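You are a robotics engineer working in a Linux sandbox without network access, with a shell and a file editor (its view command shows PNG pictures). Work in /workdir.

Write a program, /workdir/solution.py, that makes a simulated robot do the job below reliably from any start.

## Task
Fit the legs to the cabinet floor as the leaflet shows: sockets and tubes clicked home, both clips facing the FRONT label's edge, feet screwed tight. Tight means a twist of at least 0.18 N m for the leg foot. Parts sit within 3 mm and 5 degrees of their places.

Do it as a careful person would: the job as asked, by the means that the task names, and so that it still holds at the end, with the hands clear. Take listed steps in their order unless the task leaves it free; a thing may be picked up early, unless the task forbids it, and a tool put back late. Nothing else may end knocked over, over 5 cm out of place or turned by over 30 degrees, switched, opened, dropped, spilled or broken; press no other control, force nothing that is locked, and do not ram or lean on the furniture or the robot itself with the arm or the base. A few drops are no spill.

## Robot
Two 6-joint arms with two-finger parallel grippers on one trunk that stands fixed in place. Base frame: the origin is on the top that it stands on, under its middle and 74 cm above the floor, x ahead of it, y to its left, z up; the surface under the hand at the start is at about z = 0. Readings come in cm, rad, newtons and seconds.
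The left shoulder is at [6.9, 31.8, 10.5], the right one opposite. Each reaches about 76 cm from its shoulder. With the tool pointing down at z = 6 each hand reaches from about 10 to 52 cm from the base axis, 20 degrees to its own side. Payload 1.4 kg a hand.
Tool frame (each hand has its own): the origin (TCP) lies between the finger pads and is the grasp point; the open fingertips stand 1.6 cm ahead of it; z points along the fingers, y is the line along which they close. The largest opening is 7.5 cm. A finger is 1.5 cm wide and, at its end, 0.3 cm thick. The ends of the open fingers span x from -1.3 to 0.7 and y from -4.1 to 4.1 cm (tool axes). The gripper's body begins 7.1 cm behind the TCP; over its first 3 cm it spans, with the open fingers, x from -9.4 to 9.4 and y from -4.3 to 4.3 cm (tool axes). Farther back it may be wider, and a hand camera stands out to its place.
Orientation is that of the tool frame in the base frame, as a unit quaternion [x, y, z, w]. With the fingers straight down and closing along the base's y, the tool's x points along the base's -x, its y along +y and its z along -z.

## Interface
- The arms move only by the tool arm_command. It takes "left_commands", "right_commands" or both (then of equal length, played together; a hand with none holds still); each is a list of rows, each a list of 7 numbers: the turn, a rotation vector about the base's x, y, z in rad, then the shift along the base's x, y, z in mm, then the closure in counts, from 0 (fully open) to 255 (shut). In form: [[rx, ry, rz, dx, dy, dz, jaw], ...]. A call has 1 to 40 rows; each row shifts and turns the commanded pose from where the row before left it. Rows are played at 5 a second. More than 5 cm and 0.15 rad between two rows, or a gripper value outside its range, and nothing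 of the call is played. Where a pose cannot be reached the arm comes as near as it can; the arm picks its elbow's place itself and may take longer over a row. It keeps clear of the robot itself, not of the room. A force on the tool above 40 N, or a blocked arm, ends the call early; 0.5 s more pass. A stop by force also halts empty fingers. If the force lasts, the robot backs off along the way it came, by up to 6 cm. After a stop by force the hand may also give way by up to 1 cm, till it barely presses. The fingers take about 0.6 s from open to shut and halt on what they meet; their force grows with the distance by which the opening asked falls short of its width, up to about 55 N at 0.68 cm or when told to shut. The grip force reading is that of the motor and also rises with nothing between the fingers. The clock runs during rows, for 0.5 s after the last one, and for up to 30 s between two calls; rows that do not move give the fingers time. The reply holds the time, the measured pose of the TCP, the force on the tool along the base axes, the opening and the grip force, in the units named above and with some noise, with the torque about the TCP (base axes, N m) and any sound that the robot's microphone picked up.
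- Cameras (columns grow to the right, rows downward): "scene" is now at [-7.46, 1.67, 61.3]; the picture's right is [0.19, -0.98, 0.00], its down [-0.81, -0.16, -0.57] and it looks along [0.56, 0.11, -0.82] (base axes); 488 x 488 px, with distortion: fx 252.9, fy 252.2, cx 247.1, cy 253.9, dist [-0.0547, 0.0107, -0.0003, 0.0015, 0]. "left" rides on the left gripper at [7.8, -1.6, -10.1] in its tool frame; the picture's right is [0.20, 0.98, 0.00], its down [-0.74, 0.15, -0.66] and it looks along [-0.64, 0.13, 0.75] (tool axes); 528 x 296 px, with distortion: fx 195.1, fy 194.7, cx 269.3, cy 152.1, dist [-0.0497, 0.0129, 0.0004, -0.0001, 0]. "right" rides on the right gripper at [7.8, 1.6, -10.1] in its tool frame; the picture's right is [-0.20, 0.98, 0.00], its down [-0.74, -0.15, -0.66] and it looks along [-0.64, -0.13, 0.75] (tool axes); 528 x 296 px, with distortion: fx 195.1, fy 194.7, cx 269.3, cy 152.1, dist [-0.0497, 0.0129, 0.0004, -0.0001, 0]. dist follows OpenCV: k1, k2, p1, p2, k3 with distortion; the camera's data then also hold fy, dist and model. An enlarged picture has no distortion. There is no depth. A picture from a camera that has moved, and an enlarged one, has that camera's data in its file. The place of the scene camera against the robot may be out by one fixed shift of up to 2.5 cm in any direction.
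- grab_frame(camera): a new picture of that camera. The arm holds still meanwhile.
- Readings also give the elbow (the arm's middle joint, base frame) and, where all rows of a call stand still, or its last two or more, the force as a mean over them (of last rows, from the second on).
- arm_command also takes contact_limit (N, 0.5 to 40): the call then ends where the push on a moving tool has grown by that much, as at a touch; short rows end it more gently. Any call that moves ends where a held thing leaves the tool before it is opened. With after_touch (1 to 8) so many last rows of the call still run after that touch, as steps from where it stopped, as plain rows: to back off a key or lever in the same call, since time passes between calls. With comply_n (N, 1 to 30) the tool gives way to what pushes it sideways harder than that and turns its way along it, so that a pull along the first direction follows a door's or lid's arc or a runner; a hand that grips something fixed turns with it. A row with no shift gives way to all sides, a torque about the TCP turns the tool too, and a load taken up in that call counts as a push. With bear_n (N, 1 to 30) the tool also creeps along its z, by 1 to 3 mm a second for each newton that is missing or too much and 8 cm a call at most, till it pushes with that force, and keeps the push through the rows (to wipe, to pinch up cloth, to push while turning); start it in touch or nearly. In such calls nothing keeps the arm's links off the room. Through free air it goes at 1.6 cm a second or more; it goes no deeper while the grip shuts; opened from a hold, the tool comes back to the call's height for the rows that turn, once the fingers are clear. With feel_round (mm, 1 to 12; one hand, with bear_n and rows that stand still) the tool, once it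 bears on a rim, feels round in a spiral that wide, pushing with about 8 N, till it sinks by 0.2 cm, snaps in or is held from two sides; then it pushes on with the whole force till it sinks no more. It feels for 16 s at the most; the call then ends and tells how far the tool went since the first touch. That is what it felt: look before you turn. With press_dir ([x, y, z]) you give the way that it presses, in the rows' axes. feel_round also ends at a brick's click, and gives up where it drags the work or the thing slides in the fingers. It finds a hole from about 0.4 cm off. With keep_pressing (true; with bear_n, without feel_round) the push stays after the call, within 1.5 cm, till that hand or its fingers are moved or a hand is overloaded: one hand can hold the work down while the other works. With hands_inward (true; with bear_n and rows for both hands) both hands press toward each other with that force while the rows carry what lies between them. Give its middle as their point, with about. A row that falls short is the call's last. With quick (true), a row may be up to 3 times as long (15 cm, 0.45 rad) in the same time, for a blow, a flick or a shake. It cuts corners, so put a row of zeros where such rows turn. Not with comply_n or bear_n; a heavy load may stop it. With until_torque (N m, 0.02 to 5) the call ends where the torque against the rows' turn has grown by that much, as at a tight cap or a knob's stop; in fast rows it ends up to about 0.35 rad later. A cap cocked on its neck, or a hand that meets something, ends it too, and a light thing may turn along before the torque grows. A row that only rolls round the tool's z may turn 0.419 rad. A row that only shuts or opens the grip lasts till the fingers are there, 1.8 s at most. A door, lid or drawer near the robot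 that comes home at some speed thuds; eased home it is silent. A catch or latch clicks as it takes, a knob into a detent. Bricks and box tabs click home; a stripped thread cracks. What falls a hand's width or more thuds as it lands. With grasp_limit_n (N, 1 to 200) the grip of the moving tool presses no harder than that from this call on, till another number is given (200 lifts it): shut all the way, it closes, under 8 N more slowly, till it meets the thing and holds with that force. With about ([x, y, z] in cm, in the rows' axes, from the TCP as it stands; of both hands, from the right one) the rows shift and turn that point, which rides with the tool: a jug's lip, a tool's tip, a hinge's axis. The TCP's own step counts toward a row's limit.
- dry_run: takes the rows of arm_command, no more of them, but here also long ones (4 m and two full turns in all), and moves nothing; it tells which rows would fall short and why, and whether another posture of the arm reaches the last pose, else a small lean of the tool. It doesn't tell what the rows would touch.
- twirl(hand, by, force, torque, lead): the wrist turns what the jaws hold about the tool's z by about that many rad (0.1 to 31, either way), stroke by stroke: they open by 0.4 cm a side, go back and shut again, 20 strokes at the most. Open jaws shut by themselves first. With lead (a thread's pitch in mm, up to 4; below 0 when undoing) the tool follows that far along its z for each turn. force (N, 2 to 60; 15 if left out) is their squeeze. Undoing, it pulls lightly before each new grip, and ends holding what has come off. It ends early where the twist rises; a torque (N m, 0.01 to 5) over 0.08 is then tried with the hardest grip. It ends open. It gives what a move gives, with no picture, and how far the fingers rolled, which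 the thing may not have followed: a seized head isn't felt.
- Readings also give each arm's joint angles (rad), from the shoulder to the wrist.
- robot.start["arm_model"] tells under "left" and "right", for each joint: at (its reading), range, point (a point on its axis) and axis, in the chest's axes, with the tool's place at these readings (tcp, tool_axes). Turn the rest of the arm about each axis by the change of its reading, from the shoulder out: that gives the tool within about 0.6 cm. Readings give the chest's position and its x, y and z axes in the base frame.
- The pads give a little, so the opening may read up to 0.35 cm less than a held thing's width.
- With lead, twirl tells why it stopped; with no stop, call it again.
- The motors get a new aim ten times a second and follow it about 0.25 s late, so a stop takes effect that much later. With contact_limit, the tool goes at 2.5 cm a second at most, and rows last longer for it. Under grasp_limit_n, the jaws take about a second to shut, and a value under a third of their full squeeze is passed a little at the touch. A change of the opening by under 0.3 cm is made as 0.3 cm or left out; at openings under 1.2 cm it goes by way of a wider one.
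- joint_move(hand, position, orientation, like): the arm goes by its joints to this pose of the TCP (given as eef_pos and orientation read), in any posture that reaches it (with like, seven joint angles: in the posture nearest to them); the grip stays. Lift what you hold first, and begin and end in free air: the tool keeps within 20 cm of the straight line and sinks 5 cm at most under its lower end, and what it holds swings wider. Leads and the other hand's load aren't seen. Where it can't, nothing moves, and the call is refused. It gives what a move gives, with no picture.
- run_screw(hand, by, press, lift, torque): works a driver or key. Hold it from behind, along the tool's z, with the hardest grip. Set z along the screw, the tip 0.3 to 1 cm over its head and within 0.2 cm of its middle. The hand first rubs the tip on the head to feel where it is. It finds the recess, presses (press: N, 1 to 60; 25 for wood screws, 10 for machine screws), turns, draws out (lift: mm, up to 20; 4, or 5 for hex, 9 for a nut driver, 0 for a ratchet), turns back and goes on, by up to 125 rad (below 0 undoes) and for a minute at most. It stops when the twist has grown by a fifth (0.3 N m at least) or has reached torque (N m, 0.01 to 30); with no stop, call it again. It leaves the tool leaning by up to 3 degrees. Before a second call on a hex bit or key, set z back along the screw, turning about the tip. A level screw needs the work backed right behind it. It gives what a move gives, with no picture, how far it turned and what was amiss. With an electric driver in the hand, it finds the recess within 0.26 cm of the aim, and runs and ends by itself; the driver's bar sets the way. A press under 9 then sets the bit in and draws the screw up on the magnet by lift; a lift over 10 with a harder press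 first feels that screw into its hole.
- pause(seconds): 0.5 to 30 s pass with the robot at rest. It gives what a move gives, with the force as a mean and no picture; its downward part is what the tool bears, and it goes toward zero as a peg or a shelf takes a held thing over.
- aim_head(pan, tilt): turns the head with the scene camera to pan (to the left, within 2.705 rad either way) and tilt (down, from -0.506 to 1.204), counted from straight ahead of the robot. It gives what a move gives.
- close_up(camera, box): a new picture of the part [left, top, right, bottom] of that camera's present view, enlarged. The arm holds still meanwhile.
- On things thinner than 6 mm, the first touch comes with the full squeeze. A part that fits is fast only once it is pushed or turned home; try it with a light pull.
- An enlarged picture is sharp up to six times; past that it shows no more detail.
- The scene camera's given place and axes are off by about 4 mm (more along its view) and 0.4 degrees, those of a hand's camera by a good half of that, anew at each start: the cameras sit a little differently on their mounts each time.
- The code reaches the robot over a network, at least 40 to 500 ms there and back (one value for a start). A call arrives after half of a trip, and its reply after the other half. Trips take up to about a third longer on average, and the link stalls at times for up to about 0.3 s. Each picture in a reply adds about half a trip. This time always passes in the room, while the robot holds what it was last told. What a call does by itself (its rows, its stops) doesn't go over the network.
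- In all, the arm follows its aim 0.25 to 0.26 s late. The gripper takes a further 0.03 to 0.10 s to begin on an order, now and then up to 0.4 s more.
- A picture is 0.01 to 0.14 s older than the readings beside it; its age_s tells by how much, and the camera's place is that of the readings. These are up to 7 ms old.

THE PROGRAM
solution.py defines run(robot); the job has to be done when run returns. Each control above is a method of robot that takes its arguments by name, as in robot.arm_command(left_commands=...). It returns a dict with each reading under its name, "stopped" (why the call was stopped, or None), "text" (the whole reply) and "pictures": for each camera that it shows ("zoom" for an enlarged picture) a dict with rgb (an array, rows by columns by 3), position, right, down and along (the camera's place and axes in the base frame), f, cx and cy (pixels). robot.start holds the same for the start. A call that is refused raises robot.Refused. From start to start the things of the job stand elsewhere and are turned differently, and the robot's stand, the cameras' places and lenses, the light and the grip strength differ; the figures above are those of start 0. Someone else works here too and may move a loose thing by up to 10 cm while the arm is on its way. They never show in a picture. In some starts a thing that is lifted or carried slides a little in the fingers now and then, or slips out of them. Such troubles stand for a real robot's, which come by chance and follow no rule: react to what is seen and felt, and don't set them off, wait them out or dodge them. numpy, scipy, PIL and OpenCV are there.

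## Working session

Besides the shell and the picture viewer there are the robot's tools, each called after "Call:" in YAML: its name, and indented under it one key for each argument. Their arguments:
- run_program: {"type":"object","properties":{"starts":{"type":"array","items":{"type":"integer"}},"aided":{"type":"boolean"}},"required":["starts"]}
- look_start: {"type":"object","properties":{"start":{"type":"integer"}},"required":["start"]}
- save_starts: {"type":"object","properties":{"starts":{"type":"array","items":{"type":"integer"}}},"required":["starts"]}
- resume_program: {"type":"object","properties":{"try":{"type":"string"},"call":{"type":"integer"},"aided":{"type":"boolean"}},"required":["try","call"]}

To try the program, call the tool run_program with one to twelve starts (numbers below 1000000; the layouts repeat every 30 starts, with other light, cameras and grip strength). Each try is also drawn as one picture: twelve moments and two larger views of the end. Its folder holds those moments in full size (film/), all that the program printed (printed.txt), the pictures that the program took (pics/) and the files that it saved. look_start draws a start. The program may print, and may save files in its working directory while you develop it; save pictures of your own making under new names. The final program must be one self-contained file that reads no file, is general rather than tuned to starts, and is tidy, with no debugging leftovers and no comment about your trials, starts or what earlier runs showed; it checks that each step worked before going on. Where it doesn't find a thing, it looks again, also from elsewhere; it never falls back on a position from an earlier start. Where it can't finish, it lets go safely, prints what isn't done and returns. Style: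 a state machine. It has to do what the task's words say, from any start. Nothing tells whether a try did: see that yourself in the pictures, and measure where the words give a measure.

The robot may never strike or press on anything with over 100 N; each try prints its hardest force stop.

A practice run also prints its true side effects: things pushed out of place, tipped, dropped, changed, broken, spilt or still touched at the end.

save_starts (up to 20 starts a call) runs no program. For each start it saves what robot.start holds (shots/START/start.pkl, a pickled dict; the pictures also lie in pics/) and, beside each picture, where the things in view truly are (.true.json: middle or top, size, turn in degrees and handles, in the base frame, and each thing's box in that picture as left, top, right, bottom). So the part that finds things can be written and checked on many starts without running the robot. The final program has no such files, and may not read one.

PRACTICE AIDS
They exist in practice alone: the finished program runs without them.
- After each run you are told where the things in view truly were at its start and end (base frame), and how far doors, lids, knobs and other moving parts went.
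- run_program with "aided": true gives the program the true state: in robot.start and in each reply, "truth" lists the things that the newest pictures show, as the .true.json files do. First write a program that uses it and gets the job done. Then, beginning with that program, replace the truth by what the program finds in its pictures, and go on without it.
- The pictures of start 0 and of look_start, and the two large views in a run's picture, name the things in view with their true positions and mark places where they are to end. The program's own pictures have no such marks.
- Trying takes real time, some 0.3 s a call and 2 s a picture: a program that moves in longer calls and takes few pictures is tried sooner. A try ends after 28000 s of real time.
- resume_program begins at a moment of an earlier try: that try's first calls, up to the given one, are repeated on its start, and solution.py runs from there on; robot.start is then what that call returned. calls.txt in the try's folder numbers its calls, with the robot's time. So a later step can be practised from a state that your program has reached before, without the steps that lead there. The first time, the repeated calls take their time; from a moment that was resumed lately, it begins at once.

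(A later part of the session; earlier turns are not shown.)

```bash
cd /workdir && cat src/i_plan.py
```

```text
# ---------------------------------------------------------------- planning

POINTING_DOWN = np.diag([-1.0, 1, -1])
HOVER = 5.0
SPINS = np.radians(np.arange(0, 360, 15))
LEANS = np.radians([*range(-165, -50, 15), -52, -44, -36, -28, -20, -10, 0, 10, 20, 28, 36, 44, 52, *range(60, 181, 15)])
REGRIP_COST, SET_DOWN_COST, NO_WAY = 1.8, 3.0, 1e3


def tool_turn(heading, lean, roll=0.0):
    """The tool pointing down, but leaning toward a heading."""
    return turn_about(UP, heading) @ turn_about(LEFT, -np.asarray(lean)) @ turn_about(UP, roll) @ POINTING_DOWN


def finger_points():
    """Points on the outside of one finger, each with the room that it needs."""
    points = []
    for z in (1.55, 0.5, -0.7, -2.0, -3.3, -4.6, -6.0):
        back, thickness = max(-5.5, 0.85 * z - 1.85), min(2.7, 0.95 - 0.38 * z)
        for x in np.linspace(back, min(0.75, 2.1 - z), 2 + int(-back / 1.7)):
            points += [(x, y, z, 0.45 - 0.08 * z) for y in (0, thickness)]
    return np.array(points)


FINGER_POINTS = finger_points()
BODY_POINTS = np.vstack([grid(np.linspace(-9.4, 1, 5), np.linspace(-4.4, 4.4, 4), [-7.1], [1.1]),
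                         grid([-9.4, -4.4, 1], [-4.4, 0, 4.4], [-10.1], [1.2]), grid([-4.4], [0], [-13, -17], [5.8]),
                         grid([1.5, 4.5], [0], [-12.0], [2.4]), grid([8.2], [-1.4, 1.4], [-10.5], [2.8])])


def opening_for(width, cramped=False):
    return np.minimum(FULL_OPENING, width + (1.4 if cramped else 2.5))


def hand_points(openings):
    """For each opening, the points of the hand in the tool's frame, each with the room that it needs."""
    finger = FINGER_POINTS + np.multiply.outer(np.asarray(openings) / 2, [0, 1, 0, 0])[:, None]
    return np.concatenate([finger, finger * [1, -1, 1, 1], np.tile(BODY_POINTS, (len(finger), 1, 1))], 1)


class Take(NamedTuple):
    """How an arm takes a part: the tool's pose in the part's frame, the width held, and the opening to come with."""
    arm: Arm
    tool: Pose
    width: float
    opening: float


class Grasps:
    """All ways to hold a kind of part: the tool's poses in the part's frame.
    Grasps of one family differ only by the part's symmetry."""

    def __init__(self, kind):
        rows = np.array([(spin, lean, *grip, number * len(LEANS) + index) for number, grip in enumerate(kind.grips)
                         for index, lean in enumerate(LEANS) for spin in ([np.pi / 2, -np.pi / 2] if grip.aside else SPINS)])
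        spin, lean, height, width, cost, aside, ahead, family = rows.T
        tools = Pose(tool_turn(spin, lean), np.c_[aside, 0 * aside, height]) @ Pose(None, -np.outer(ahead, UP))
        free = np.ones(len(rows), bool)
        for spare in (0.5, 1.2, 2.5):
            points = hand_points(width + spare)
            gaps = kind.shape.gap(tools(points[..., :3]).reshape(-1, 3)).reshape(len(rows), -1)
            free &= (gaps - np.minimum(points[..., 3] - 0.3, np.where(points[..., 2] > -7.05, 0.15, 1))).min(1) > 0
        self.tools, self.widths = tools[free], width[free]
        self.costs = (cost + 0.4 * np.sin(lean / 2) ** 2)[free]
        self.families = np.unique(family[free], return_inverse=True)[1] if kind.round else np.arange(free.sum())

    def take(self, arm, number, cramped=False):
        return Take(arm, self.tools[number], self.widths[number], opening_for(self.widths[number], cramped))

    def by_family(self, costs):
        best = np.full(self.families.max() + 1, NO_WAY)
        np.minimum.at(best, self.families, costs)
        return best


grasps_of = cache(Grasps)


class Surroundings:
    """What one arm has to keep clear of. A margin below 0 lets it work in cramped places."""

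    def __init__(self, arm, bodies, floor=0.0, margin=0.0):
        self.arm, self.bodies, self.floor, self.margin = arm, list(bodies), floor, margin

    def gaps(self, points, needs):
        """The room that is left round each point, up to a few cm."""
        gaps = np.minimum(points[:, 2] - self.floor + 0.2, WORK_AREA[1, 0] - points[:, 0]) - needs
        low, high = points.min(0), points.max(0)
        for body in self.bodies:
            middle, reach = body.middle, body.shape.radius + 3 + max(0, self.margin)
            if np.linalg.norm(middle - np.clip(middle, low, high)) < reach + 6:
                away = points - middle
                near = np.nonzero(np.einsum("ni,ni->n", away, away) < (reach + needs) ** 2)[0]
                margin = -0.2 if body.shape in (BOARD, HOLDER) else self.margin
                kept = np.maximum(needs[near] + margin, -0.3 if body.shape is LEAFLET else 0.1)
                gaps[near] = np.minimum(gaps[near], body.gap(points[near]) - kept)
        return gaps

    def clearance(self, q, openings, load=None):
        """The least room that is left round the arm, for each set of joint angles."""
        joints, _, tools = self.arm.kin.chain(q)
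        base, shoulder, elbow, knuckle, wrist = (joints[:, k, None] for k in range(5))
        hand = hand_points(np.broadcast_to(openings, len(q)))
        if load is not None:
            hand = np.concatenate([hand, np.tile(load, (len(q), 1, 1))], 1)
        points, needs = tools(hand[..., :3]), hand[..., 3]
        root, upper = base * [1, 1, 0], unit(elbow - shoulder)
        along = np.clip(((points - shoulder) * upper).sum(-1, keepdims=True), 0, UPPER_ARM)
        own = np.minimum(np.linalg.norm(points - shoulder - along * upper, axis=-1) - 4.6,
                         np.linalg.norm(points - root - UP * np.clip(points[..., 2:], 0, 11), axis=-1) - 5.2) - needs
        shares = np.linspace(0, 1, 5)[:, None]
        links = np.concatenate([shoulder + shares[2:] * (elbow - shoulder), elbow + shares[1:] * (knuckle - elbow), wrist], 1)
        points, needs = np.concatenate([points, links], 1), np.c_[needs, np.full(links.shape[:2], 6.0)]
        gaps = self.gaps(points.reshape(-1, 3), needs.ravel()).reshape(needs.shape)
        reach_out = ((wrist - base)[:, 0, :2] * np.c_[np.cos(q[:, 0]), np.sin(q[:, 0])]).sum(1)
        return np.minimum(np.minimum(gaps.min(1), own.min(1) + 0.5), reach_out - 6.5)

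    def visit_costs(self, tools, widths, rise=HOVER):
        """How awkward it is to come straight down to each of the tool poses and to leave again, with the fingers open."""
        costs = np.full(len(tools.p), NO_WAY)
        lean, slant = np.arccos(np.clip(-tools.axis[:, 2], -1, 1)), np.abs(tools.R[:, 2, 1])
        at = np.nonzero((lean < 0.95) & (slant < 0.3))[0]
        levels = [self.arm.solve(tools.R[at], tools.p[at] + UP * height) for height in (0, rise / 2, rise)]
        room = np.min([level[1] for level in levels], 0)
        keep = room > 0.03
        at, room, angles = at[keep], room[keep], [level[0][keep] for level in levels]
        widths, clear = np.broadcast_to(widths, len(costs))[at], np.full(len(at), 9.0)
        for q in angles:
            free = clear >= 0
            if free.any():
                clear[free] = np.minimum(clear[free], self.clearance(q[free], opening_for(widths[free], self.margin < 0)))
        cost = (0.9 * lean[at] ** 2 + 0.8 * np.maximum(0, 1 - room / 0.15) ** 2 + 0.9 * np.maximum(0, 1 - clear / 1.2) ** 2
                + 2 * slant[at] + 0.04 * angles[0][:, 5] ** 2)
        costs[at] = np.where(clear >= 0, cost, NO_WAY)
        return costs

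    def lifted(self, q, height):
        """Joint angles that hold the tool so much higher, leaning outward as far as that takes."""
        try:
            return self.arm.angles_for(self.arm.kin.forward(q).shifted(UP * height), 1.2) if height else q
        except Trouble:
            return q

    def route(self, goal, opening, load=None):
        """A quick way to the goal's joint angles that keeps well clear of everything."""
        start, heights = self.arm.angles, (0, 4, 9, 15)
        ups, downs = ([self.lifted(q, height) for height in heights] for q in (start, goal))
        tucked = [np.array([q[0], -0.1, 1.6, 1.3, 0, q[5]]) for q in (start, goal)]
        ways = [[start, up, down, goal] for up in ups for down in downs]
        ways += [[start, ups[k], *middle, downs[k], goal] for k in (0, 2) for middle in (tucked, tucked[:1], tucked[1:])]
        paths = [self.arm.rows_through(way) for way in ways]
        samples = [np.vstack([path, (path + np.vstack([start, path[:-1]])) / 2]) for path in paths]
        least = min(0, *self.clearance(np.array([start, goal]), opening, load)) - 0.25
        best, best_cost = None, np.inf
        for path, sample in sorted(zip(paths, samples), key=lambda pair: len(pair[0])):
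            if len(path) < best_cost:
                clear = self.clearance(sample, opening, load)
                cost = len(path) + 0.6 * (np.maximum(0, 2.5 - clear) ** 2).sum()
                if clear.min() > least and cost < best_cost:
                    best, best_cost = path, cost
        if best is None:
            raise Trouble(f"there is no free way for the {self.arm.side} arm")
        return best


def press_levers(arm, tools):
    """The longest lever, in cm, that a downward push of each tool pose has on the weak wrist joints."""
    joints, axes, _ = arm.kin.chain(arm.solve(tools.R, tools.p)[0])
    return np.abs(np.cross(axes, tools.p[..., None, :] - joints)[..., 3:, 2]).max(-1)


def can_press(arm, tools, spare=0.0):
    return (press_levers(arm, tools) < 10.5 + 25 * spare) & (-tools.axis[..., 2] > math.cos(0.53 + spare))


class Planner:
    """Chooses arms, grasps and places where a part can be set down and taken anew."""

    def __init__(self, world, arms):
        self.world, self.arms = world, arms

    def around(self, arm, without=None, extra=(), **options):
        other = next(other for other in self.arms.values() if other is not arm)
        parked = arm_base(other.kin, 1.0) + arm_links(other.kin, other.rest_angles, 2.5)
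        parked.append(Body(PARKED_HAND, other.kin.forward(other.rest_angles)))
        plate = arm_base(arm.kin)[0]
        return Surroundings(arm, [*self.world.bodies(without), *extra, *parked, plate, *POLE, HEAD], **options)

    def take_costs(self, arm, part, without=None, cramped=False):
        grasps, around = grasps_of(part.kind), self.around(arm, without or part, [part], margin=-1.2 * cramped)
        return around.visit_costs(part.pose @ grasps.tools, grasps.widths) + grasps.costs

    def seat_costs(self, arm, seat, tools, widths, without=None):
        """The cost of putting a part into its seat for each of the tool's poses in the part's frame."""
        kind, pose = seat.kind, self.world.board @ seat.pose
        tools = pose @ tools
        costs = self.around(arm, without).visit_costs(tools, widths, max(HOVER, kind.depth + 2))
        at = np.nonzero(costs < NO_WAY)[0]
        if kind in (SOCKET, TUBE) and len(at):
            costs[at] += np.where(can_press(arm, tools[at]), 0.008 * press_levers(arm, tools[at]) ** 2, REGRIP_COST)
        return costs

    def stands(self, part, posture):
        """Free places, in one posture, within reach of the arms."""
        kind, world = part.kind, self.world
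        others = [body for body in world.bodies(part) if body.shape is not BOARD] + POLE
        others += [body for arm in self.arms.values() for body in arm_base(arm.kin)]
        spots = grid(np.arange(12, 50, 6.0), np.arange(-48, 49, 6.0), [0.0])
        on_board = world.board.inv()(spots)[:, :2]
        inset = (np.array([13, 20]) - np.abs(on_board)).min(1)
        off_holes = np.linalg.norm(on_board[:, None] - HOLES[:, :2], axis=2).min(1)
        size = kind.shape.radius if kind.has_yaw(posture) else 3.0
        spots[:, 2] = BOARD_TOP * (inset > 0)
        free = ((inset > size + 1) & (off_holes > size + 3) | (inset < -size - 3)) & (np.abs(on_board[:, 1]) < 42)
        free &= np.linalg.norm(spots, axis=1) > 18
        free &= np.min([body.gap(spots + UP * height) for body in others for height in (0.5, 3)], 0) > size + 3
        yaws = np.arange(0, 6.2, np.pi / 6) if kind.has_yaw(posture) else [0.0]
        spots = spots[free][np.argsort(np.linalg.norm(spots[free] - [26, 0, 0], axis=1))]
        return [upright(spot, yaw) @ posture for spot in spots[:10 if len(yaws) > 1 else 30] for yaw in yaws]

    def family_costs(self, kind, costs_of):
        return np.concatenate([grasps_of(kind).by_family(costs_of(arm)) for arm in self.arms.values()])

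    def direct_costs(self, seat, without=None):
        grasps = grasps_of(seat.kind)
        return self.family_costs(seat.kind, lambda arm: self.seat_costs(arm, seat, grasps.tools, grasps.widths, without))

    def stand_values(self, part, seat, postures):
        """Stands for the part, the cost of each grasp family there, and the cost of all that is left to do from there."""
        stands = [pose for posture in postures for pose in self.stands(part, posture)]
        costs = np.array([self.family_costs(part.kind, lambda arm: self.take_costs(arm, Part(part.kind, pose), part))
                          for pose in stands]).reshape(len(stands), -1)
        onward = self.direct_costs(seat, part)
        for _ in range(3):
            values = SET_DOWN_COST + (costs + onward).min(1, initial=NO_WAY)
            onward = np.minimum(onward, (costs + values[:, None]).min(0, initial=NO_WAY))
        return stands, costs, values

    def choose_part(self, seat):
        """The part for this seat, so that as many parts as can be go straight into their seats."""
        kind = seat.kind
        parts = [part for part in self.world.parts if part.kind is kind]
        seats = [seat] + [s for s in self.world.seats if s.kind is kind and s.state == "empty" and s is not seat]
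        take = np.array([self.family_costs(kind, lambda arm: self.take_costs(arm, part)) for part in parts])
        put = np.array([self.direct_costs(s) for s in seats])
        costs = np.minimum((take[:, None] + put).min(2), SET_DOWN_COST + 2 + np.minimum(take.min(1), 2)[:, None])
        costs[:, 0] += take.min(1) * (take.min(1) >= NO_WAY) - 10
        rows, columns = linear_sum_assignment(costs)
        return parts[rows[columns == 0][0]] if 0 in columns else parts[0]

    def plan_pick(self, part, seat, cramped=False):
        """How to take the part for a seat, and where to set it down first, if that is needed."""
        grasps = grasps_of(part.kind)
        take = {arm: self.take_costs(arm, part, cramped=cramped) for arm in self.arms.values()}
        first = self.family_costs(part.kind, take.get)
        total, stand = first + self.direct_costs(seat, part), None
        for count in (1, 2):
            if first.min() < NO_WAY and total.min() > (SET_DOWN_COST + 1.5 + first.min() if count == 1 else NO_WAY):
                stands, costs, values = self.stand_values(part, seat, part.kind.postures[:count])
                by_way = first + costs + values[:, None]
                if by_way.min(initial=NO_WAY) < total.min():
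                    best = np.argmin(by_way.min(1))
                    total, stand = by_way[best], stands[best]
        if total.min() >= NO_WAY and not cramped:
            return self.plan_pick(part, seat, True)
        if total.min() >= NO_WAY:
            raise Trouble(f"no hand can bring the {part.kind.name} at {part.middle.round(1)} to its seat")
        number, family = divmod(np.argmin(total), len(total) // 2)
        arm = list(self.arms.values())[number]
        return grasps.take(arm, np.argmin(take[arm] + NO_WAY * (grasps.families != family)), cramped), stand

    def plan_put(self, arm, part, hold, width, seat=None, stand=None):
        """The best pose of the tool to put the held part into its seat or on the stand, or None."""
        tools = upright(np.zeros(3), SPINS if part.kind.round else np.zeros(1)) @ hold.inv()
        if seat:
            pose, costs = self.world.board @ seat.pose, self.seat_costs(arm, seat, tools, width)
        else:
            pose, costs = stand, self.around(arm).visit_costs(stand @ tools, width)
        tools = pose @ tools
        costs += 0.05 * np.abs(arm.solve(tools.R, tools.p)[0][:, 5] - arm.angles[5])
        return tools[np.argmin(costs)] if costs.min() < NO_WAY else None

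    def plan_set_down(self, arm, part, hold, width, seat):
        """The tool's pose and the stand, to set a held part down where the rest is easiest; or two Nones."""
        for count in (1, 2):
            stands, _, values = self.stand_values(part, seat, part.kind.postures[:count])
            for k in np.argsort(values):
                tool = self.plan_put(arm, part, hold, width, stand=stands[k]) if values[k] < NO_WAY else None
                if tool:
                    return tool, stands[k]
        return None, None

    def plan_regrip(self, seat, pose):
        """How to take a part anew where it sits, to push or turn it home."""
        grasps, options = grasps_of(seat.kind), []
        for arm in self.arms.values():
            costs = self.take_costs(arm, Part(seat.kind, pose), seat) + self.seat_costs(arm, seat, grasps.tools, grasps.widths, seat)
            if seat.kind is not CLIP:
                costs += NO_WAY * ~can_press(arm, pose @ grasps.tools)
            options.append((costs.min(), arm, np.argmin(costs)))
        cost, arm, number = min(options, key=lambda option: option[0])
        if cost >= NO_WAY:
            raise Trouble(f"no hand can get at {seat}")
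        return grasps.take(arm, number)

    def plan_strokes(self, seat):
        """The arm and the lean of its tool, and the headings between which it can turn a foot farthest."""
        grip, options, step = FOOT.grips[0], [], math.radians(6)
        headings, centre = np.arange(0, 6.2, step), (self.world.board @ seat.home)(UP * (grip.height + FOOT.loose / 2))
        for arm in self.arms.values():
            around = self.around(arm, seat)
            for lean in np.radians([0, 6, 12, 18, 24, 30]):
                tools = Pose(tool_turn(headings, lean), centre)
                free = (around.visit_costs(tools, grip.width, 1.0) < NO_WAY) & (arm.solve(tools.R, tools.p)[1] > 0.06)
                runs = [np.argmin(np.append(np.roll(free, -k), False)) for k in range(len(free))]
                sweep = min(max(runs) - 1, 42) * step
                options.append((sweep * (1 - lean), arm, lean, headings[np.argmax(runs)], sweep))
        _, arm, lean, first, sweep = max(options, key=lambda option: option[0])
        if sweep < 0.3:
            raise Trouble(f"no hand can turn {seat}")
        return arm, lean, first + sweep, first

    def calibration_tour(self, arm, around, count=6):
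        """Postures, as unlike as can be, in which the hand's camera sees most of the board."""
        q, cameras = outlooks(arm)
        seen = in_sight(cameras, self.world.board(grid([-11, -4, 4, 11], np.linspace(-18, 18, 6), [0])), 45).mean(1)
        q = q[seen > min(0.7, 0.8 * seen.max())]
        q = q[around.clearance(q, FULL_OPENING) > 0.5]
        if len(q) < count:
            raise Trouble(f"the {arm.side} hand cannot look at the cabinet floor")
        scaled, chosen = q * [2, 2, 2, 1, 1, 0.6], [np.argmin(np.abs(q - np.median(q, 0)).sum(1))]
        while len(chosen) < count:
            chosen.append(np.argmax(np.linalg.norm(scaled[:, None] - scaled[chosen], axis=2).min(1)))
        return q[chosen[:1] + sorted(chosen[1:], key=lambda k: q[k, 5])]

    def next_outlook(self, unseen, busy_arm):
        """The arm and the posture from which a hand's camera sees most of what has not been seen."""
        options = []
        for arm in self.arms.values():
            q, cameras = outlooks(arm)
            gains = in_sight(cameras, unseen.spots, 36) @ unseen.weights * (1.0 if arm is busy_arm else 0.8)
            best = np.argsort(-gains)[:150]
            for k in best[self.around(arm, floor=10.0).clearance(q[best], FULL_OPENING) > 0.5][:40]:
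                screens = arm_base(arm.kin) + arm_links(arm.kin, q[k])[:1]
                options.append((unseen.weights @ unseen.seen_from(cameras.p[k], screens, cameras[k]) * (1.0 if arm is busy_arm else 0.8), arm, q[k]))
        if not options:
            raise Trouble("no hand can look further")
        return max(options, key=lambda option: option[0])[1:]


class Unseen:
    """Spots on the table, each weighted by how likely it is that a part there has been overlooked."""

    def __init__(self, world):
        self.world = world
        spots = grid(np.arange(-2, 64, 4.0), world.board.p[1] + np.arange(-60, 56, 4.0), [3.0])
        self.spots = spots[Body(LEAFLET, world.leaflet).gap(spots) > 1]
        self.weights = np.ones(len(self.spots))

    def seen_from(self, eye, screens, camera=None):
        """Which spots, with the room for a part round them, are in full view."""
        around = (self.spots[:, None] + grid([-2, 2], [-2, 2], [0])).reshape(-1, 3)
        seen = unhidden(eye, around, self.world.bodies() + list(screens)).reshape(-1, 4).all(1)
        return seen & in_sight(camera, self.spots, 36) if camera else seen

    def strike(self, eye, screens, camera=None):
        self.weights[self.seen_from(eye, screens, camera)] *= 0.04
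        if camera:
            self.weights[in_sight(camera, self.spots, 36)] *= 0.6
        for body in screens + self.world.bodies():
            self.weights[body.gap(self.spots) < 0.5] = 0


def outlooks(arm):
    """Joint angles from which the hand's camera looks down on the table, and the camera's poses there."""
    heading, radius, height, lean, roll = grid(np.arange(-1.8, 1.81, 0.2), [15, 21, 27, 33, 39], [17, 23], [-0.3, 0, 0.3, 0.6],
                                               np.arange(-1.8, 1.81, 0.6)).T
    tools = Pose(tool_turn(heading, lean, roll), np.c_[radius * np.cos(heading), radius * np.sin(heading), height] + arm.kin.base * [1, 1, 0])
    q, room = arm.solve(tools.R, tools.p)
    return q[room > 0.12], tools[room > 0.12] @ arm.mount


def in_sight(cameras, points, farthest):
    """For each camera pose, which of the points lie well inside its picture and beside the fingers."""
    x, y, z = np.moveaxis(cameras.inv()(points), -1, 0)
    return (np.abs(x) < 1.1 * z) & (np.abs(y) < 0.65 * z) & ((y < 0.1 * z) | (np.abs(x) > 0.7 * z)) & (z < farthest)
```

```bash
cd /workdir && cat src/j_eyes.py src/h_find.py && cat tools/dev.py && cat tools/lib.py tools/tplan.py | head -120
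```

```text
# ---------------------------------------------------------------- looking

LOCAL_SLACK = [0.6, 0.6, 0.6, 0.02, 0.02, 0.02]


class Eyes:
    """The three cameras. What a hand's camera finds is given in that arm's own reckoning of where it is."""

    def __init__(self, link, arms, world):
        self.link, self.arms, self.world = link, arms, world
        self.head_shift, self.head_error = np.zeros(3), Pose()
        self.wide = {camera: link.picture(camera) for camera in ("scene", *HANDS)}
        for side, arm in arms.items():
            told = Pose(Rotation.from_quat(arm.read("orientation")).as_matrix(), arm.read("eef_pos"))
            arm.mount = told.inv() @ self.wide[side].told

    def placed(self, camera, view):
        arm = self.arms.get(camera)
        view.pose = arm.pose @ arm.mount @ arm.mount_error if arm else view.told.shifted(self.head_shift) @ self.head_error
        return view

    def look(self, camera):
        self.wide[camera] = self.placed(camera, self.link.picture(camera))
        return self.wide[camera]

    def zoom(self, camera, point, radius):
        wide = self.placed(camera, self.wide[camera])
        half = min(radius * wide.scale_at(point), wide.size.min() / 2 - 1)
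        middle = np.clip(wide.project(point), half, wide.size - half)
        return self.placed(camera, self.link.picture(camera, [*(middle - half), *(middle + half)]))

    def face(self, point):
        """Turns the head toward a point and takes a picture."""
        x, y, z = point - self.wide["scene"].told.p * [1, 0, 1]
        self.link.call("aim_head", pan=math.atan2(y, x), tilt=min(1.2, math.atan2(-z, math.hypot(x, y))))
        return self.look("scene")

    def fingers(self, arm, margin=0.3):
        return Body(gripper_shape(arm.width, margin), arm.pose)

    def robot_bodies(self):
        return POLE + [body for arm in self.arms.values()
                       for body in (*arm_base(arm.kin), *arm_links(arm.kin, arm.angles), self.fingers(arm))]

    def screens(self, arm, point, without=None):
        """The fingers, and what stands near enough to the point to hide it from the hand's camera."""
        near = [body for body in self.world.bodies(without) if np.linalg.norm(body.middle - point) < 22 and body.shape.radius < 8]
        return [self.fingers(arm), *near]

    def part(self, arm, part, without=None):
        """Where a part that is expected under the hand is, and how well it matches."""
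        view = self.zoom(arm.side, part.middle, part.shape.radius + 2.5)
        has_yaw = part.kind.has_yaw(part.pose)
        fit = Fit([view], [part], Pose(None, part.middle), flat_slack(1.5, 0.4 * has_yaw, 0.5, 0.015),
                  self.screens(arm, part.middle, without or part))
        yaws = np.arange(-0.63, 0.64, 0.09) if has_yaw else [0]
        fit.search(2 * view.scale_at(part.middle), [[0, 0, 0, 0, 0, yaw] for yaw in yaws], count=6 if has_yaw else 3)
        return fit.motion @ part.pose, fit.match * (fit.count > 50)

    def parts(self, arm, kinds, around, without=None):
        """The parts in the hand's whole picture that are not known yet. Each likely patch is looked at closely."""
        world, view, found = self.world, self.look(arm.side), []
        screens = world.assembly() + world.furniture() + self.robot_bodies()
        known = [part for part in world.parts if part is not without]
        for patch in PartFinder(view, world, screens, known, around).find(kinds, 10, least=0.25):
            if np.linalg.norm(patch.middle - view.pose.p) < 50:
                close, area = self.zoom(arm.side, patch.middle, 8), patch.middle[:2] + [[-4], [4]]
                found += PartFinder(close, world, screens, known + found, patch.middle, area).find(kinds, 3)
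        return found

    def held(self, arm, kind, hold):
        """The held part's pose in the tool's frame."""
        part = Body(kind.shape, arm.pose @ hold)
        view, fingers = self.zoom(arm.side, part.middle, kind.shape.radius + 1.2), [self.fingers(arm, 0.15)]
        scale, skew = view.scale_at(part.middle), 0.02 if kind.round else 0.06
        fit = Fit([view], [part], arm.pose, [0.5, 0.3, 0.5, skew, 0.08, skew], fingers).search(0.7 * scale)
        if fit.match < 0.62:
            slid = Fit([view], [part], arm.pose, [1.5, 0.3, 1.5, skew, 0.3, 3 * skew], fingers)
            slid.search(2.2 * scale, [[0, 0, 0, 0, lean, 0] for lean in np.arange(-0.6, 0.61, 0.12)], count=6, reaches=(12, 8, 5, 3, 2))
            fit = slid if slid.match > fit.match + 0.04 else fit
        if fit.match < 0.4:
            raise Trouble(f"the {kind.name} in the {arm.side} hand cannot be made out")
        return arm.pose.inv() @ fit.motion @ part.pose

    def site(self, arm, point, screens=(), without=None):
        """The motion that takes the board and its legs to where the hand sees them, or None."""
        views = [self.look(arm.side), self.zoom(arm.side, point, 6.5)]
        screens, bodies = [self.fingers(arm, 0.4), *screens, *self.world.parts], self.world.assembly(without)
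        if without:
            screens.append(Body(without.kind.shape, self.world.board @ without.pose))
        for far in (False, True):
            fit = Fit(views, bodies, Pose(None, point), flat_slack(4, 0.15, 0.6, 0.02) if far else LOCAL_SLACK, screens)
            if far:
                fit.search(70, [[0, 0, 0, 0, 0, yaw] for yaw in np.arange(-0.2, 0.21, 0.04)], count=5, reaches=(12, 8, 5, 3, 2))
            else:
                fit.scan(1.35)
            board, *legs = [body.moved(fit.motion) for body in bodies]
            outline = Fit(views, [board], board.pose, np.zeros(6), screens + legs).refine((3,))
            if fit.count > 60 and fit.match > 0.48 and (outline.match > 0.62 or outline.count < 25):
                return fit.motion
        return None

    def seated(self, view, seat, site, screens):
        """How high over its home a seat's part is seen, how far it is turned, and how well it matches."""
        kind, home, best = seat.kind, site @ self.world.board @ seat.home, (0.0, 0.0, 0.0)
        screens = [body.moved(site) for body in self.world.assembly(seat)] + list(screens)
        for height, yaw in grid(np.unique([0, kind.loose / 2, kind.loose]), [0] if kind.round else [0, -0.2, 0.2, -0.45, 0.45]):
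            fit = Fit([view], [Body(kind.shape, home)], home, [0.06, 0.06, 1.0, 0.01, 0.01, 0.5 * (not kind.round)], screens)
            fit.state = np.array([0, 0, height, 0, 0, yaw])
            fit.refine((10, 6, 4, 3, 2))
            best = max(best, (fit.match * (fit.count > 25), fit.state[2], fit.state[5]))
        return best[1], best[2], best[0]

# ---------------------------------------------------------------- finding things in pictures

WORK_AREA = np.array([[-6.0, -95.0], [70.0, 95.0]])
MAP_SCALE = 3.0
PART_SCALE = 8.0


def resized(view, factor):
    rgb = cv2.resize(view.rgb, None, fx=factor, fy=factor, interpolation=cv2.INTER_AREA if factor < 1 else cv2.INTER_CUBIC)
    (f, fy), (cx, cy) = view.focal * factor, (view.centre + 0.5) * factor - 0.5
    right, down, along = view.pose.R.T
    return View(dict(rgb=rgb, right=right, down=down, along=along, position=view.pose.p, f=f, fy=fy, cx=cx, cy=cy, dist=view.dist))


def map_of(views, level):
    """The work area at one level as if seen from far above, pieced together from the views."""
    (near, right), (far, left) = WORK_AREA
    xs, ys = np.arange(far, near, -1 / MAP_SCALE), np.arange(left, right, -1 / MAP_SCALE)
    points = grid(xs, ys, [level]).reshape(len(xs), -1, 3)
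    best = np.argmax([unit(points - view.pose.p) @ view.pose.axis for view in views], 0)
    rgb = np.choose(best[..., None], [view.sample(view.rgb, view.project(points)) for view in views])
    return View(dict(rgb=rgb, right=-LEFT, down=-AHEAD, along=-UP, position=UP * (level + 1e4), f=1e4 * MAP_SCALE,
                     cx=left * MAP_SCALE, cy=far * MAP_SCALE))


def flat_slack(shift, yaw, height=0.0, tilt=0.0):
    return [shift, shift, height, tilt, tilt, yaw]


def guess_board(chart):
    """The board's rough pose, from its yellow face and the blue FRONT label on it."""
    warmth, greenness, _ = np.moveaxis(chart.colours - chart.wood, 2, 0)
    patches, count = ndimage.label(ndimage.binary_opening(warmth + 1.5 * greenness > 0.35, iterations=2))
    label, guesses = grid(*np.linspace(*FRONT_LABEL, 8).T, [0]), []
    for patch in 1 + np.nonzero(np.bincount(patches.ravel())[1:] > 450 * MAP_SCALE ** 2)[0]:
        outline = chart.on_level(np.argwhere(patches == patch)[:, ::-1], BOARD_TOP)
        middle, sides, angle = cv2.minAreaRect(outline[:, :2].astype(np.float32))
        if np.abs(np.sort(sides) - (26, 40)).max() < 5:
            yaw = math.radians(angle + 90 * (sides[0] > sides[1]))
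            guesses += [upright([*middle, BOARD_TOP], yaw + flip) for flip in (0, np.pi)]
    blueness = [np.mean(chart.sample(warmth, chart.project(guess(label))) < -0.75) for guess in guesses]
    return guesses[np.argmax(blueness)] if guesses and max(blueness) > 0.15 else None


def best_placed(view, shape, poses, reach, slack, screens=(), count=4):
    """Tries the shape near each of the poses and returns the pose that matches best, with its match."""
    starts = []
    for pose in poses:
        fit = Fit([view], [Body(shape, pose)], pose, slack, screens)
        starts += [(score, fit.motion_of(state) @ pose) for score, state in fit.starts(view, reach, 2)]
    fits = [Fit([view], [Body(shape, pose)], pose, slack, screens).refine() for _, pose in sorted(starts, key=lambda s: -s[0])[:count]]
    best = max(fits, key=lambda fit: fit.match, default=None)
    return (best.motion @ best.frame, best.match) if best else (None, 0.0)


def find_holder(views):
    middle = [*WORK_AREA.mean(0), HOLDER_TOP]
    poses = [upright(middle, yaw) for yaw in np.radians(np.arange(0, 90, 5))]
    pose, match = best_placed(map_of(views, HOLDER_TOP), HOLDER, poses, WORK_AREA[1, 1] * MAP_SCALE, flat_slack(200, 0.05), count=6)
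    return pose if match > 0.35 else None


def find_leaflet(view, board):
    poses = [upright([x, board.p[1] + y, 0], yaw) for x, y, yaw in grid([42, 52, 62], [-15, -5, 5, 15], np.arange(-0.21, 0.22, 0.07))]
    pose, match = best_placed(view, LEAFLET, poses, 9 * view.scale_at(poses[0].p), flat_slack(30, 0.05))
    return pose if match > 0.5 else None


class PartFinder:
    """Explains the patches of a picture that are grey, not wooden, by parts in their resting postures."""

    def __init__(self, view, world, screens, known, around, area=WORK_AREA):
        factor = PART_SCALE / view.scale_at(around)
        self.view = resized(view, min(factor, 1.5))
        self.world, self.screens = world, list(screens)
        warmth, greenness, brightness = np.moveaxis(self.view.colours, 2, 0)
        self.tone = brightness / self.view.wood[2]
        self.grey = (warmth < self.view.wood[0] - 0.19) & (warmth > -0.3) & (np.abs(greenness) < 0.25)
        self.hidden = np.zeros_like(self.grey)
        for screen in self.screens:
            if screen.shape not in (BOARD, HOLDER):
                self.hidden |= screen.silhouette(self.view, 4)
        printed = Body(BOARD_PRINT, world.board).silhouette(self.view) & ~self.on_board_face()
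        self.open = self.grey & ~self.hidden & ~printed & ~self.wide_patches()
        ground = self.ground(3.0)[..., :2]
        self.searched = ((ground > area[0]) & (ground < area[1])).all(2)
        for part in known:
            self.claim(part)

    def ground(self, level):
        width, height = self.view.size
        return self.view.on_level(grid(np.arange(height), np.arange(width))[:, ::-1], level).reshape(height, width, 3)

    def on_board_face(self):
        x, y, _ = np.moveaxis(self.world.board.inv()(self.ground(BOARD_TOP)), 2, 0)
        return (np.abs(x) < 12.7) & (np.abs(y) < 19.7) & ((np.abs(y) > 5.8) | (x > 4.3) | (np.abs(x + 4.65) < 4.35))

    def wide_patches(self):
        """Pale areas that are too wide for a part."""
        disc = cv2.getStructuringElement(cv2.MORPH_ELLIPSE, (int(7 * PART_SCALE) | 1,) * 2)
        pale = (self.grey & (self.tone > 1.1)).astype(np.uint8)
        return ndimage.binary_dilation(cv2.morphologyEx(pale, cv2.MORPH_OPEN, disc), iterations=4) & (self.tone > 1.0)

    def claim(self, part):
        covered = part.silhouette(self.view)
        self.screens.append(part)
        self.hidden |= covered
        self.open &= ~ndimage.binary_dilation(covered, iterations=4)

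    def find(self, kinds, limit=25, least=0.48):
        found = []
        for _ in range(limit):
            density = cv2.GaussianBlur(self.open.astype(np.float32), (0, 0), 1.1 * PART_SCALE) * self.searched
            row, column = np.unravel_index(np.argmax(density), density.shape)
            if density[row, column] < 0.42:
                break
            part = self.explain(np.array([column, row]), kinds, least)
            if part:
                found.append(part)
                self.claim(part)
            self.open &= np.hypot(*(np.indices(density.shape) - np.array([row, column])[:, None, None])) > 1.5 * PART_SCALE
        return found

    def explain(self, seed, kinds, least):
        """The part that best accounts for the patch round this pixel, if any does."""
        near = tuple(slice(max(0, c - 8), c + 9) for c in seed[::-1])
        tones = self.tone[near][self.open[near]]
        kinds = [kind for kind in kinds if np.mean((tones > kind.tone[0]) & (tones < kind.tone[1])) > 0.15] if len(tones) else []
        best = None
        for rank in range(3):
            for part in [part for kind in kinds for part in self.starts(kind, kind.postures[rank], seed)]:
                self.polish(part)
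                part.score -= 0.03 * rank
                if part.score > (best.score if best else least):
                    best = part
            if best and best.score > 0.72:
                break
        return best

    def starts(self, kind, posture, seed):
        """Where near the seed the kind's edges match best in this posture, and where they do when it is turned round."""
        height = posture(kind.shape.middle)[2]
        level = self.world.level(self.view.on_level(seed, height + BOARD_TOP))
        spot = self.view.on_level(seed, height + level) - UP * height
        reach = int(0.8 * kind.shape.radius * self.view.scale_at(spot))
        starts = []
        for yaw in np.arange(0, 6.2, np.pi / 14) if kind.has_yaw(posture) else [0.0]:
            part = Part(kind, upright(spot, yaw) @ posture)
            points, directions = seen_edges(self.view, [part], gap=3.0)
            if len(points) >= 25:
                scores = shift_scores(self.view, *edge_pixels(self.view, points, directions), reach, 1.5)
                scores += 0.3 * self.fill_scores(part, reach) - 0.3
                row, column = np.unravel_index(np.argmax(scores), scores.shape)
                pixel = seed + np.array([column, row]) - reach
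                base = self.view.on_level(pixel, height + self.world.level(self.view.on_level(pixel, height + level))) - UP * height
< truncated lines 270-291 >
..., self.screens, 0.3 * self.view.scale_at(part.middle))[0])
        crowded = any(screen.gap(part.corners).min() < -1.3 for screen in self.screens)
        if crowded or shown < 0.45 * whole or inside.sum() < 20:
            return
        low, high = part.kind.tone
        right_tone = low < np.median(self.tone[inside]) < high
        part.score = right_tone * fit.match * self.grey[inside].mean() ** 2 * min(1.0, shown / whole + 0.15)


def find_parts(tiles, world, screens):
    """The parts on a survey's tiles, each a spot and a view. A tile first answers for the area nearest to its spot;
    what is missing then is sought on the whole tiles."""
    spots, parts = np.array([spot[:2] for spot, _ in tiles]), []
    for overlap in (1, 20):
        for spot, view in tiles:
            halfway, offset = (spots + spot[:2]) / 2, spots - spot[:2]
            area = (np.where(offset < -1, halfway - overlap, WORK_AREA[0]).max(0),
                    np.where(offset > 1, halfway + overlap, WORK_AREA[1]).min(0))
            known = [part for part in parts if part.score > 0.62]
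            kinds = KINDS if overlap == 1 else world.missing(known)
            if kinds:
                parts = merged(world, parts + PartFinder(view, world, screens, known, spot, area).find(kinds))
    return parts


def merged(world, parts):
    """The best of the sightings of each part, and no more parts than are still needed."""
    kept = []
    for part in sorted(parts, key=lambda part: -part.score):
        if part.kind in world.missing(kept) and all(other.gap(part.middle[None])[0] > 0.8 for other in kept):
            kept.append(part)
    return kept


# ================= development wrapper (not part of the final program)
import pickle, time, builtins, os, io, traceback
np.set_printoptions(precision=2, suppress=True, linewidth=200)
_logf = open('log.txt', 'w', buffering=1)
def print(*a, **k): builtins.print(*a, file=_logf, **k)
_G = globals(); _N = [0]; _J = [None]; _STATE = ['']
def _t(): return _J[0].link.readings['t'] if _J[0] else 0
def _names():
    d = {id(v): k for k, v in _G.items() if isinstance(v, (type, Kind, Shape)) and not k.startswith('_') and getattr(v, '__module__', None) == Pose.__module__}
    d.update({id(k.shape): n + '.shape' for n, k in _G.items() if isinstance(k, Kind) and not n.startswith('_')}); return d
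class _P(pickle.Pickler):
    def persistent_id(s, o): return 'robot' if o is s.robot else s.names.get(id(o))
class _U(pickle.Unpickler):
    def persistent_load(s, n): return s.robot if n == 'robot' else eval(n, _G)
def _dump(obj, name):
    with open(name, 'wb') as f:
        p = _P(f); p.robot = _J[0].link.robot; p.names = _names(); p.dispatch_table = {View: lambda v: (object.__new__, (View,), {k: x for k, x in v.__dict__.items() if k in ('rgb', 'size', 'told', 'pose', 'focal', 'centre', 'dist')})} if False else {}
        p.dump(obj)
View.__getstate__ = lambda v: {k: x for k, x in v.__dict__.items() if k in ('rgb', 'size', 'told', 'pose', 'focal', 'centre', 'dist')}
_T = []; _B = [None]
def _truth(job):
    for t in _T:
        if 'cabinet' in t['name']: _B[0] = upright([*t['centre'][:2], 2], math.radians(t['yaw'] + 90))
    if not _B[0] or not job.hold: return ''
    part = job.arm.pose @ job.hold; c = part(job.part.shape.middle)
    ts = [t for t in _T if job.part.kind.name in t['name']]
    if not ts: return ''
    t = min(ts, key=lambda t: np.linalg.norm(t['centre'] - c)); home = (_B[0] @ job.seat.home)(job.part.shape.middle)
    return 'true off %s thought %s yaw %s' % ((10 * (t['centre'] - home)).round(0), (10 * (c - (job.goal @ job.hold)(job.part.shape.middle))).round(1), t['yaw'])
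_call = Link.call
def _c(self, control, **kw):
    _N[0] += 1; r = _call(self, control, **kw)
    if r.get('truth') and control in ('grab_frame', 'close_up'): _T[:] = r['truth']
    if control not in ('grab_frame', 'close_up'):
        extra = [l for l in r['text'].split('\n') if l and not l.startswith(('left_', 'right_', 'chest', 'head pan', 't:', 'right joints', 'left joints', 'taken', 'stops so far'))]
        if extra or r['stopped']: print('      ~', _N[0], r['t'], control, r['stopped'], ' | '.join(extra)[:260])
    return r
Link.call = _c
def _fs(f): return 'm%.2f n%d %s' % (f.match, f.count, (f.state * [10, 10, 10, 57.3, 57.3, 57.3]).round(1))
_FITS = []
_refine = Fit.refine
def _r(self, *a, **k):
    if self not in _FITS: _FITS.append(self)
    del _FITS[:-12]
    return _refine(self, *a, **k)
Fit.refine = _r
_K = [0]
def _shot(f, tag):
    _K[0] += 1; ims = []
    for v in f.views:
        im = (255 * (v.rgb[..., ::-1] / 255.) ** 0.7).astype(np.uint8); p, d = seen_edges(v, [b.moved(f.motion) for b in f.bodies], f.screens, 4)
        for u in np.round(v.project(p)).astype(int): im[u[1], u[0]] = (0, 0, 255)
        ims.append(im)
    if SAVE: _dump((f.views, [b.moved(f.motion) for b in f.bodies], f.screens), 'f%03d_%s.pkl' % (_K[0], tag))
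    cv2.imwrite('f%03d_%s.png' % (_K[0], tag), np.hstack(ims)); return 'f%03d' % _K[0]
def _wrap(cls, name):
    fn = getattr(cls, name)
    def w(self, *a, **k):
        _FITS.clear(); fits = _FITS
        try: return fn(self, *a, **k)
        finally:
            if fits:
                g = [f for f in fits if f.slack.max() < 1e-4]; fits = [f for f in fits if f not in g]
                f = max(fits, key=lambda f: f.match); print('    ', name, _fs(f), '(%d)' % len(fits), _shot(f, name), *['o%.2f/%d' % (x.match, x.count) for x in g])
    setattr(cls, name, w)
for _n in ('part', 'held', 'site', 'seated'): _wrap(Eyes, _n)
_wrap(Calibration, 'add')
def _after(cls, name, say):
    fn = getattr(cls, name)
    def w(self, *a, **k):
        r = fn(self, *a, **k); print('    ', name, say(self, r, *a)); return r
    setattr(cls, name, w)
def _ft(a): return 'F%s M%s w%s' % (a.read('ft_force'), a.read('moment'), a.width)
def _err(a, P): return np.r_[(a.pose.p - P.p) * 10, np.degrees(rotvec(a.pose.R @ P.R.T))].round(1)
_after(Arm, 'exert', lambda a, r, q, *x: '%s %s %s' % (x, _err(a, a.kin.forward(q)), _ft(a)))
_after(Arm, 'bear', lambda a, r, path, *x: '%s %s %s' % (x, _err(a, a.kin.forward(path[-1])), _ft(a)))
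_after(Arm, 'settle', lambda a, r, g, *x: _err(a, g))
_after(Job, 'enter', lambda j, r, g: '%s %s %s' % (r, _err(j.arm, g), _ft(j.arm)))
_follow = Arm.follow; _dragf = open('drag.txt', 'w', buffering=1)
def _f(a, path, opening=None, **k):
    before = a.angles; _follow(a, path, opening, **k); e = np.vstack([before, path])[-4:]
    builtins.print(int(a.side == 'left'), len(path), int(a.jaw > 250), *np.r_[a.angles, e[-1] - e[0], a.angles - before, a.aim - a.motor_angles, a.angles - path[-1]].round(4), file=_dragf)
Arm.follow = _f
_after(Arm, 'grip', lambda a, r, *x: _ft(a))
def _tilt(P): return round(math.degrees(math.acos(np.clip(-P.axis[2], -1, 1))))
def _state(name):
    fn = getattr(Job, name)
    def w(self):
        _J[0] = self; c0 = time.process_time()
        if name not in ('choose',): _dump((name, self), ('stock%04d.pkl' if name == 'take_stock' else 's%04d.pkl') % _N[0])
        info = ''
        if name == 'pick': info = '%s %s at %s tilt %d grasp %d w%.1f tool %d stand %s' % (self.take.arm.side, self.seat, self.part.middle.round(1), 180 - _tilt(self.part.pose), _tilt(self.take.tool), self.take.width, _tilt(self.part.pose @ self.take.tool), self.stand and self.stand.p)
        if name == 'insert': info = _truth(self)
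        if name in ('screw', 'regrip'): info = str(self.seat)
        if name != 'choose': print('[%d] t=%.0f %s %s' % (_N[0], _t(), name.upper(), info))
        r = fn(self)
        if name in ('take_stock', 'search'):
            w_ = self.world; print('     board', w_.board.p, round(w_.board.yaw, 3), 'leaflet', w_.leaflet.p, 'holder', w_.holder and w_.holder.p)
            print('     ', [(p.kind.name, *p.middle[:2].round(1).tolist(), 180 - _tilt(p.pose), round(float(p.score), 2)) for p in w_.parts], 'cpu %.1f' % (time.process_time() - c0))
        if name == 'take_stock': self.wides = self.tiles = None
        if name in ('recover', 'put_back') and _T: print('      truth', [(t['name'].split()[-1], *np.round(t['centre'], 1).tolist(), t.get('tilt')) for t in _T if 'holder' not in t['name']])
        if name == 'calibrate':
            for a in self.arms.values(): print('     ', a.side, np.degrees(a.offsets), a.mount_error.p)
            print('      head', self.eyes.head_shift, 'rms', np.sqrt(np.mean(self.calibration.residuals(self.calibration.state)[39:] ** 2)).round(2))
        if STOP and STOP(self, name): return None
        return r
    w.__name__ = name; setattr(Job, name, w)
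for _n in 'survey calibrate take_stock search choose pick carry set_down put_back align insert regrip press set_clip screw inspect recover give_up'.split(): _state(_n)
RESUME = STOP = AS = SAVE = None
def run(robot):
    try:
        if RESUME:
            u = _U(open('/workdir/runs/' + RESUME, 'rb')); u.robot = robot; name, job = u.load(); _J[0] = job; _N[0] = int(RESUME[-8:-4])
            job.link.readings.update(robot.start); job.__dict__ = {'origin': None, 'carries': 0, **job.__dict__}; job.run(getattr(job, AS or name))
        else:
            job = Job(robot); job.run(job.survey)
        print('END t=%.0f setbacks %d cpu %.0f' % (_t(), job.setbacks, time.process_time()))
        builtins.print('t=%.0f setbacks %d fast %d' % (_t(), job.setbacks, sum(s.state == 'fast' for s in job.world.seats)))
    except Exception:
        print(traceback.format_exc()); builtins.print(traceback.format_exc()[-400:])
import glob,os
_src=''.join(open(f).read() for f in sorted(glob.glob('/workdir/src/[a-y]_*.py')))
open('/tmp/libsrc.py','w').write(_src)
exec(compile(_src,'/tmp/libsrc.py','exec'))
import pickle,json,sys,time
np.set_printoptions(precision=3,suppress=True,linewidth=170)
from tile import tile
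def readpose(e,h): return Pose(Rotation.from_quat(e['read'][h+'_orientation']).as_matrix(),e['read'][h+'_eef_pos'])
def draw(view,bodies,screens=(),scale=1,gamma=0.7,col=(0,0,255),gap=4,im=None):
    if im is None:
        im=(255*(view.rgb[...,::-1]/255.)**gamma).astype(np.uint8)
        im=cv2.resize(im,None,fx=scale,fy=scale,interpolation=cv2.INTER_CUBIC)
    if bodies:
        p,d=seen_edges(view,bodies,screens,gap)
        for u in (view.project(p)+.5)*scale-.5: im[int(round(u[1])),int(round(u[0]))]=col; im[int(round(u[1])),int(round(u[0]))+1]=col if scale>1 else im[int(round(u[1])),int(round(u[0]))+1]
    return im
def kins():
    d=pickle.load(open('/workdir/shots/1/start.pkl','rb'))
    return {h:Kinematics(d['arm_model'][h],[0,0,10.5]) for h in HANDS}
def perr(A,B):
    "A relative to B in world axes: mm, deg"
    return np.r_[(A.p-B.p)*10,np.degrees(rotvec(A.R@B.R.T))]
_G=globals()
class _U(pickle.Unpickler):
    def find_class(s,m,n): return _G[n] if n in _G and not m.startswith(('numpy','builtins')) else super().find_class(m,n)
    def persistent_load(s,n): return None if n=='robot' else eval(n,_G)
def unp(pattern):
    return _U(open(sorted(glob.glob('/workdir/runs/'+pattern))[0],'rb')).load()
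def crop(view,bodies,screens=(),size=700,r=None,dots=True,gamma=0.6):
    b=bodies[0]; c=view.project(b.middle); r=r or b.shape.radius*view.scale_at(b.middle)*1.05; k=size/2/r
    M=np.array([[k,0,size/2-k*c[0]],[0,k,size/2-k*c[1]]])
    im=cv2.warpAffine((255*(view.rgb[...,::-1]/255.)**gamma).astype(np.uint8),M,(size,size),flags=cv2.INTER_CUBIC)
    if dots:
        p,d=seen_edges(view,bodies,screens,5)
        for u in view.project(p)@M[:,:2].T+M[:,2]: cv2.circle(im,(int(round(u[0])),int(round(u[1]))),1,(0,0,255),-1)
    return im
from lib import *
import glob
NM={'leg socket':SOCKET,'leg tube':TUBE,'leg foot':FOOT,'toe kick clip':CLIP}
def layout(s):
    T={}
    for fn in glob.glob(f'../shots/{s}/pics/*.true.json'):
        for t in json.load(open(fn))['things']: T[(t['name'],tuple(t['centre']))]=t
    for fn in glob.glob(f'../runs/017_start{s}/log.pkl'):
        for e in pickle.load(open(fn,'rb')):
            for t in e['truth']: T[(t['name'],tuple(t['centre']))]=t
    W=World()
    for t in T.values():
        c=np.array(t['centre']); y=np.radians(t['yaw'])
        if 'cabinet' in t['name']: W.board=upright([*c[:2],2]); W.leaflet=upright([c[0]+17.3,c[1],0])
        if 'holder' in t['name']: W.holder=upright([*c[:2],2.2],y)
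        if t['name'] in NM:
            k=NM[t['name']]; z=max(0,t['foot_top_z'][0])
            if k is CLIP: P=upright([c[0]-.75*np.sin(y),c[1]+.75*np.cos(y),0],y-np.pi/2)
            elif t['tilt']>20: P=upright([*c[:2],0],y+np.pi)@k.postures[1]
            else: P=upright([*c[:2],z])
            W.parts.append(Part(k,P))
    return W
class FakeRobot:
    def __init__(s,n): s.start=pickle.load(open(f'../shots/{n}/start.pkl','rb'))
def setq(a,q): a.link.readings[a.side+'_joint angles']=a.kin.to_reading(q)
def tilt(P): return round(math.degrees(math.acos(min(1,-P.axis[2]))))
def sim(s,verbose=False):
    W=layout(s); link=Link(FakeRobot(s)); arms={h:Arm(link,h) for h in HANDS}; PL=Planner(W,arms); out=[]; rows=0; t0=time.time()
    for a in arms.values(): setq(a,a.rest_angles)
    def go(a,P,op,load=None):
        nonlocal rows
        q=a.angles_for(P); r=PL.around(a).route(q,op,load); rows+=len(r); setq(a,q)
    for seat in W.seats:
        k=seat.kind; G=grasps_of(k); line=''
        if not [p for p in W.parts if p.kind is k]: seat.state='fast'; out.append('-'); continue
        try:
            part=PL.choose_part(seat)
            for n in range(5):
                tk,stand=PL.plan_pick(part,seat); a=tk.arm; tool=part.pose@tk.tool; hold=tk.tool.inv(); w=tk.width
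                go(a,tool.shifted(UP*HOVER),opening_for(w)); W.parts.remove(part)
                put=PL.plan_put(a,part,hold,w,None if stand else seat,stand)
                go(a,put.shifted(UP*(HOVER if stand else k.depth+2)),w,np.c_[hold(k.shape.corners[::4]),np.full(len(k.shape.corners[::4]),.5)])
                line+='%s%d/%d>%d'%(a.side[0].upper(),tilt(tk.tool),tilt(tool),tilt(put))
                if not stand: break
                line+='@%d,%d '%tuple(stand.p[:2]); part.pose=stand; W.parts.append(part)
            seat.state='loose'
            if k in(SOCKET,TUBE) and not can_press(a,put):
                tk=PL.plan_regrip(seat,W.board@seat.pose); line+=' re%s%d'%(tk.arm.side[0].upper(),tilt(tk.tool))
            if k is FOOT:
                a,lean,h0,h1=PL.plan_strokes(seat); line+=' s%s%d:%.1f'%(a.side[0].upper(),round(np.degrees(lean)),h0-h1)
        except Trouble as e: line+=' !!'+str(e); W.parts=[p for p in W.parts if p is not part]
        seat.state='fast'; out.append(line)
    print(s,W.board.p[:2],'%.0fs'%(time.time()-t0),'rows',rows)
    for a,b in ((0,4),(4,8),(8,10),(10,14)): print('    ',' | '.join(out[a:b]))
if __name__=='__main__':
    for k in KINDS: t0=time.time(); g=grasps_of(k); print(k.name,len(g.widths),g.families.max()+1,round(time.time()-t0,2))
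    for s in map(int,sys.argv[1:]): sim(s)
```

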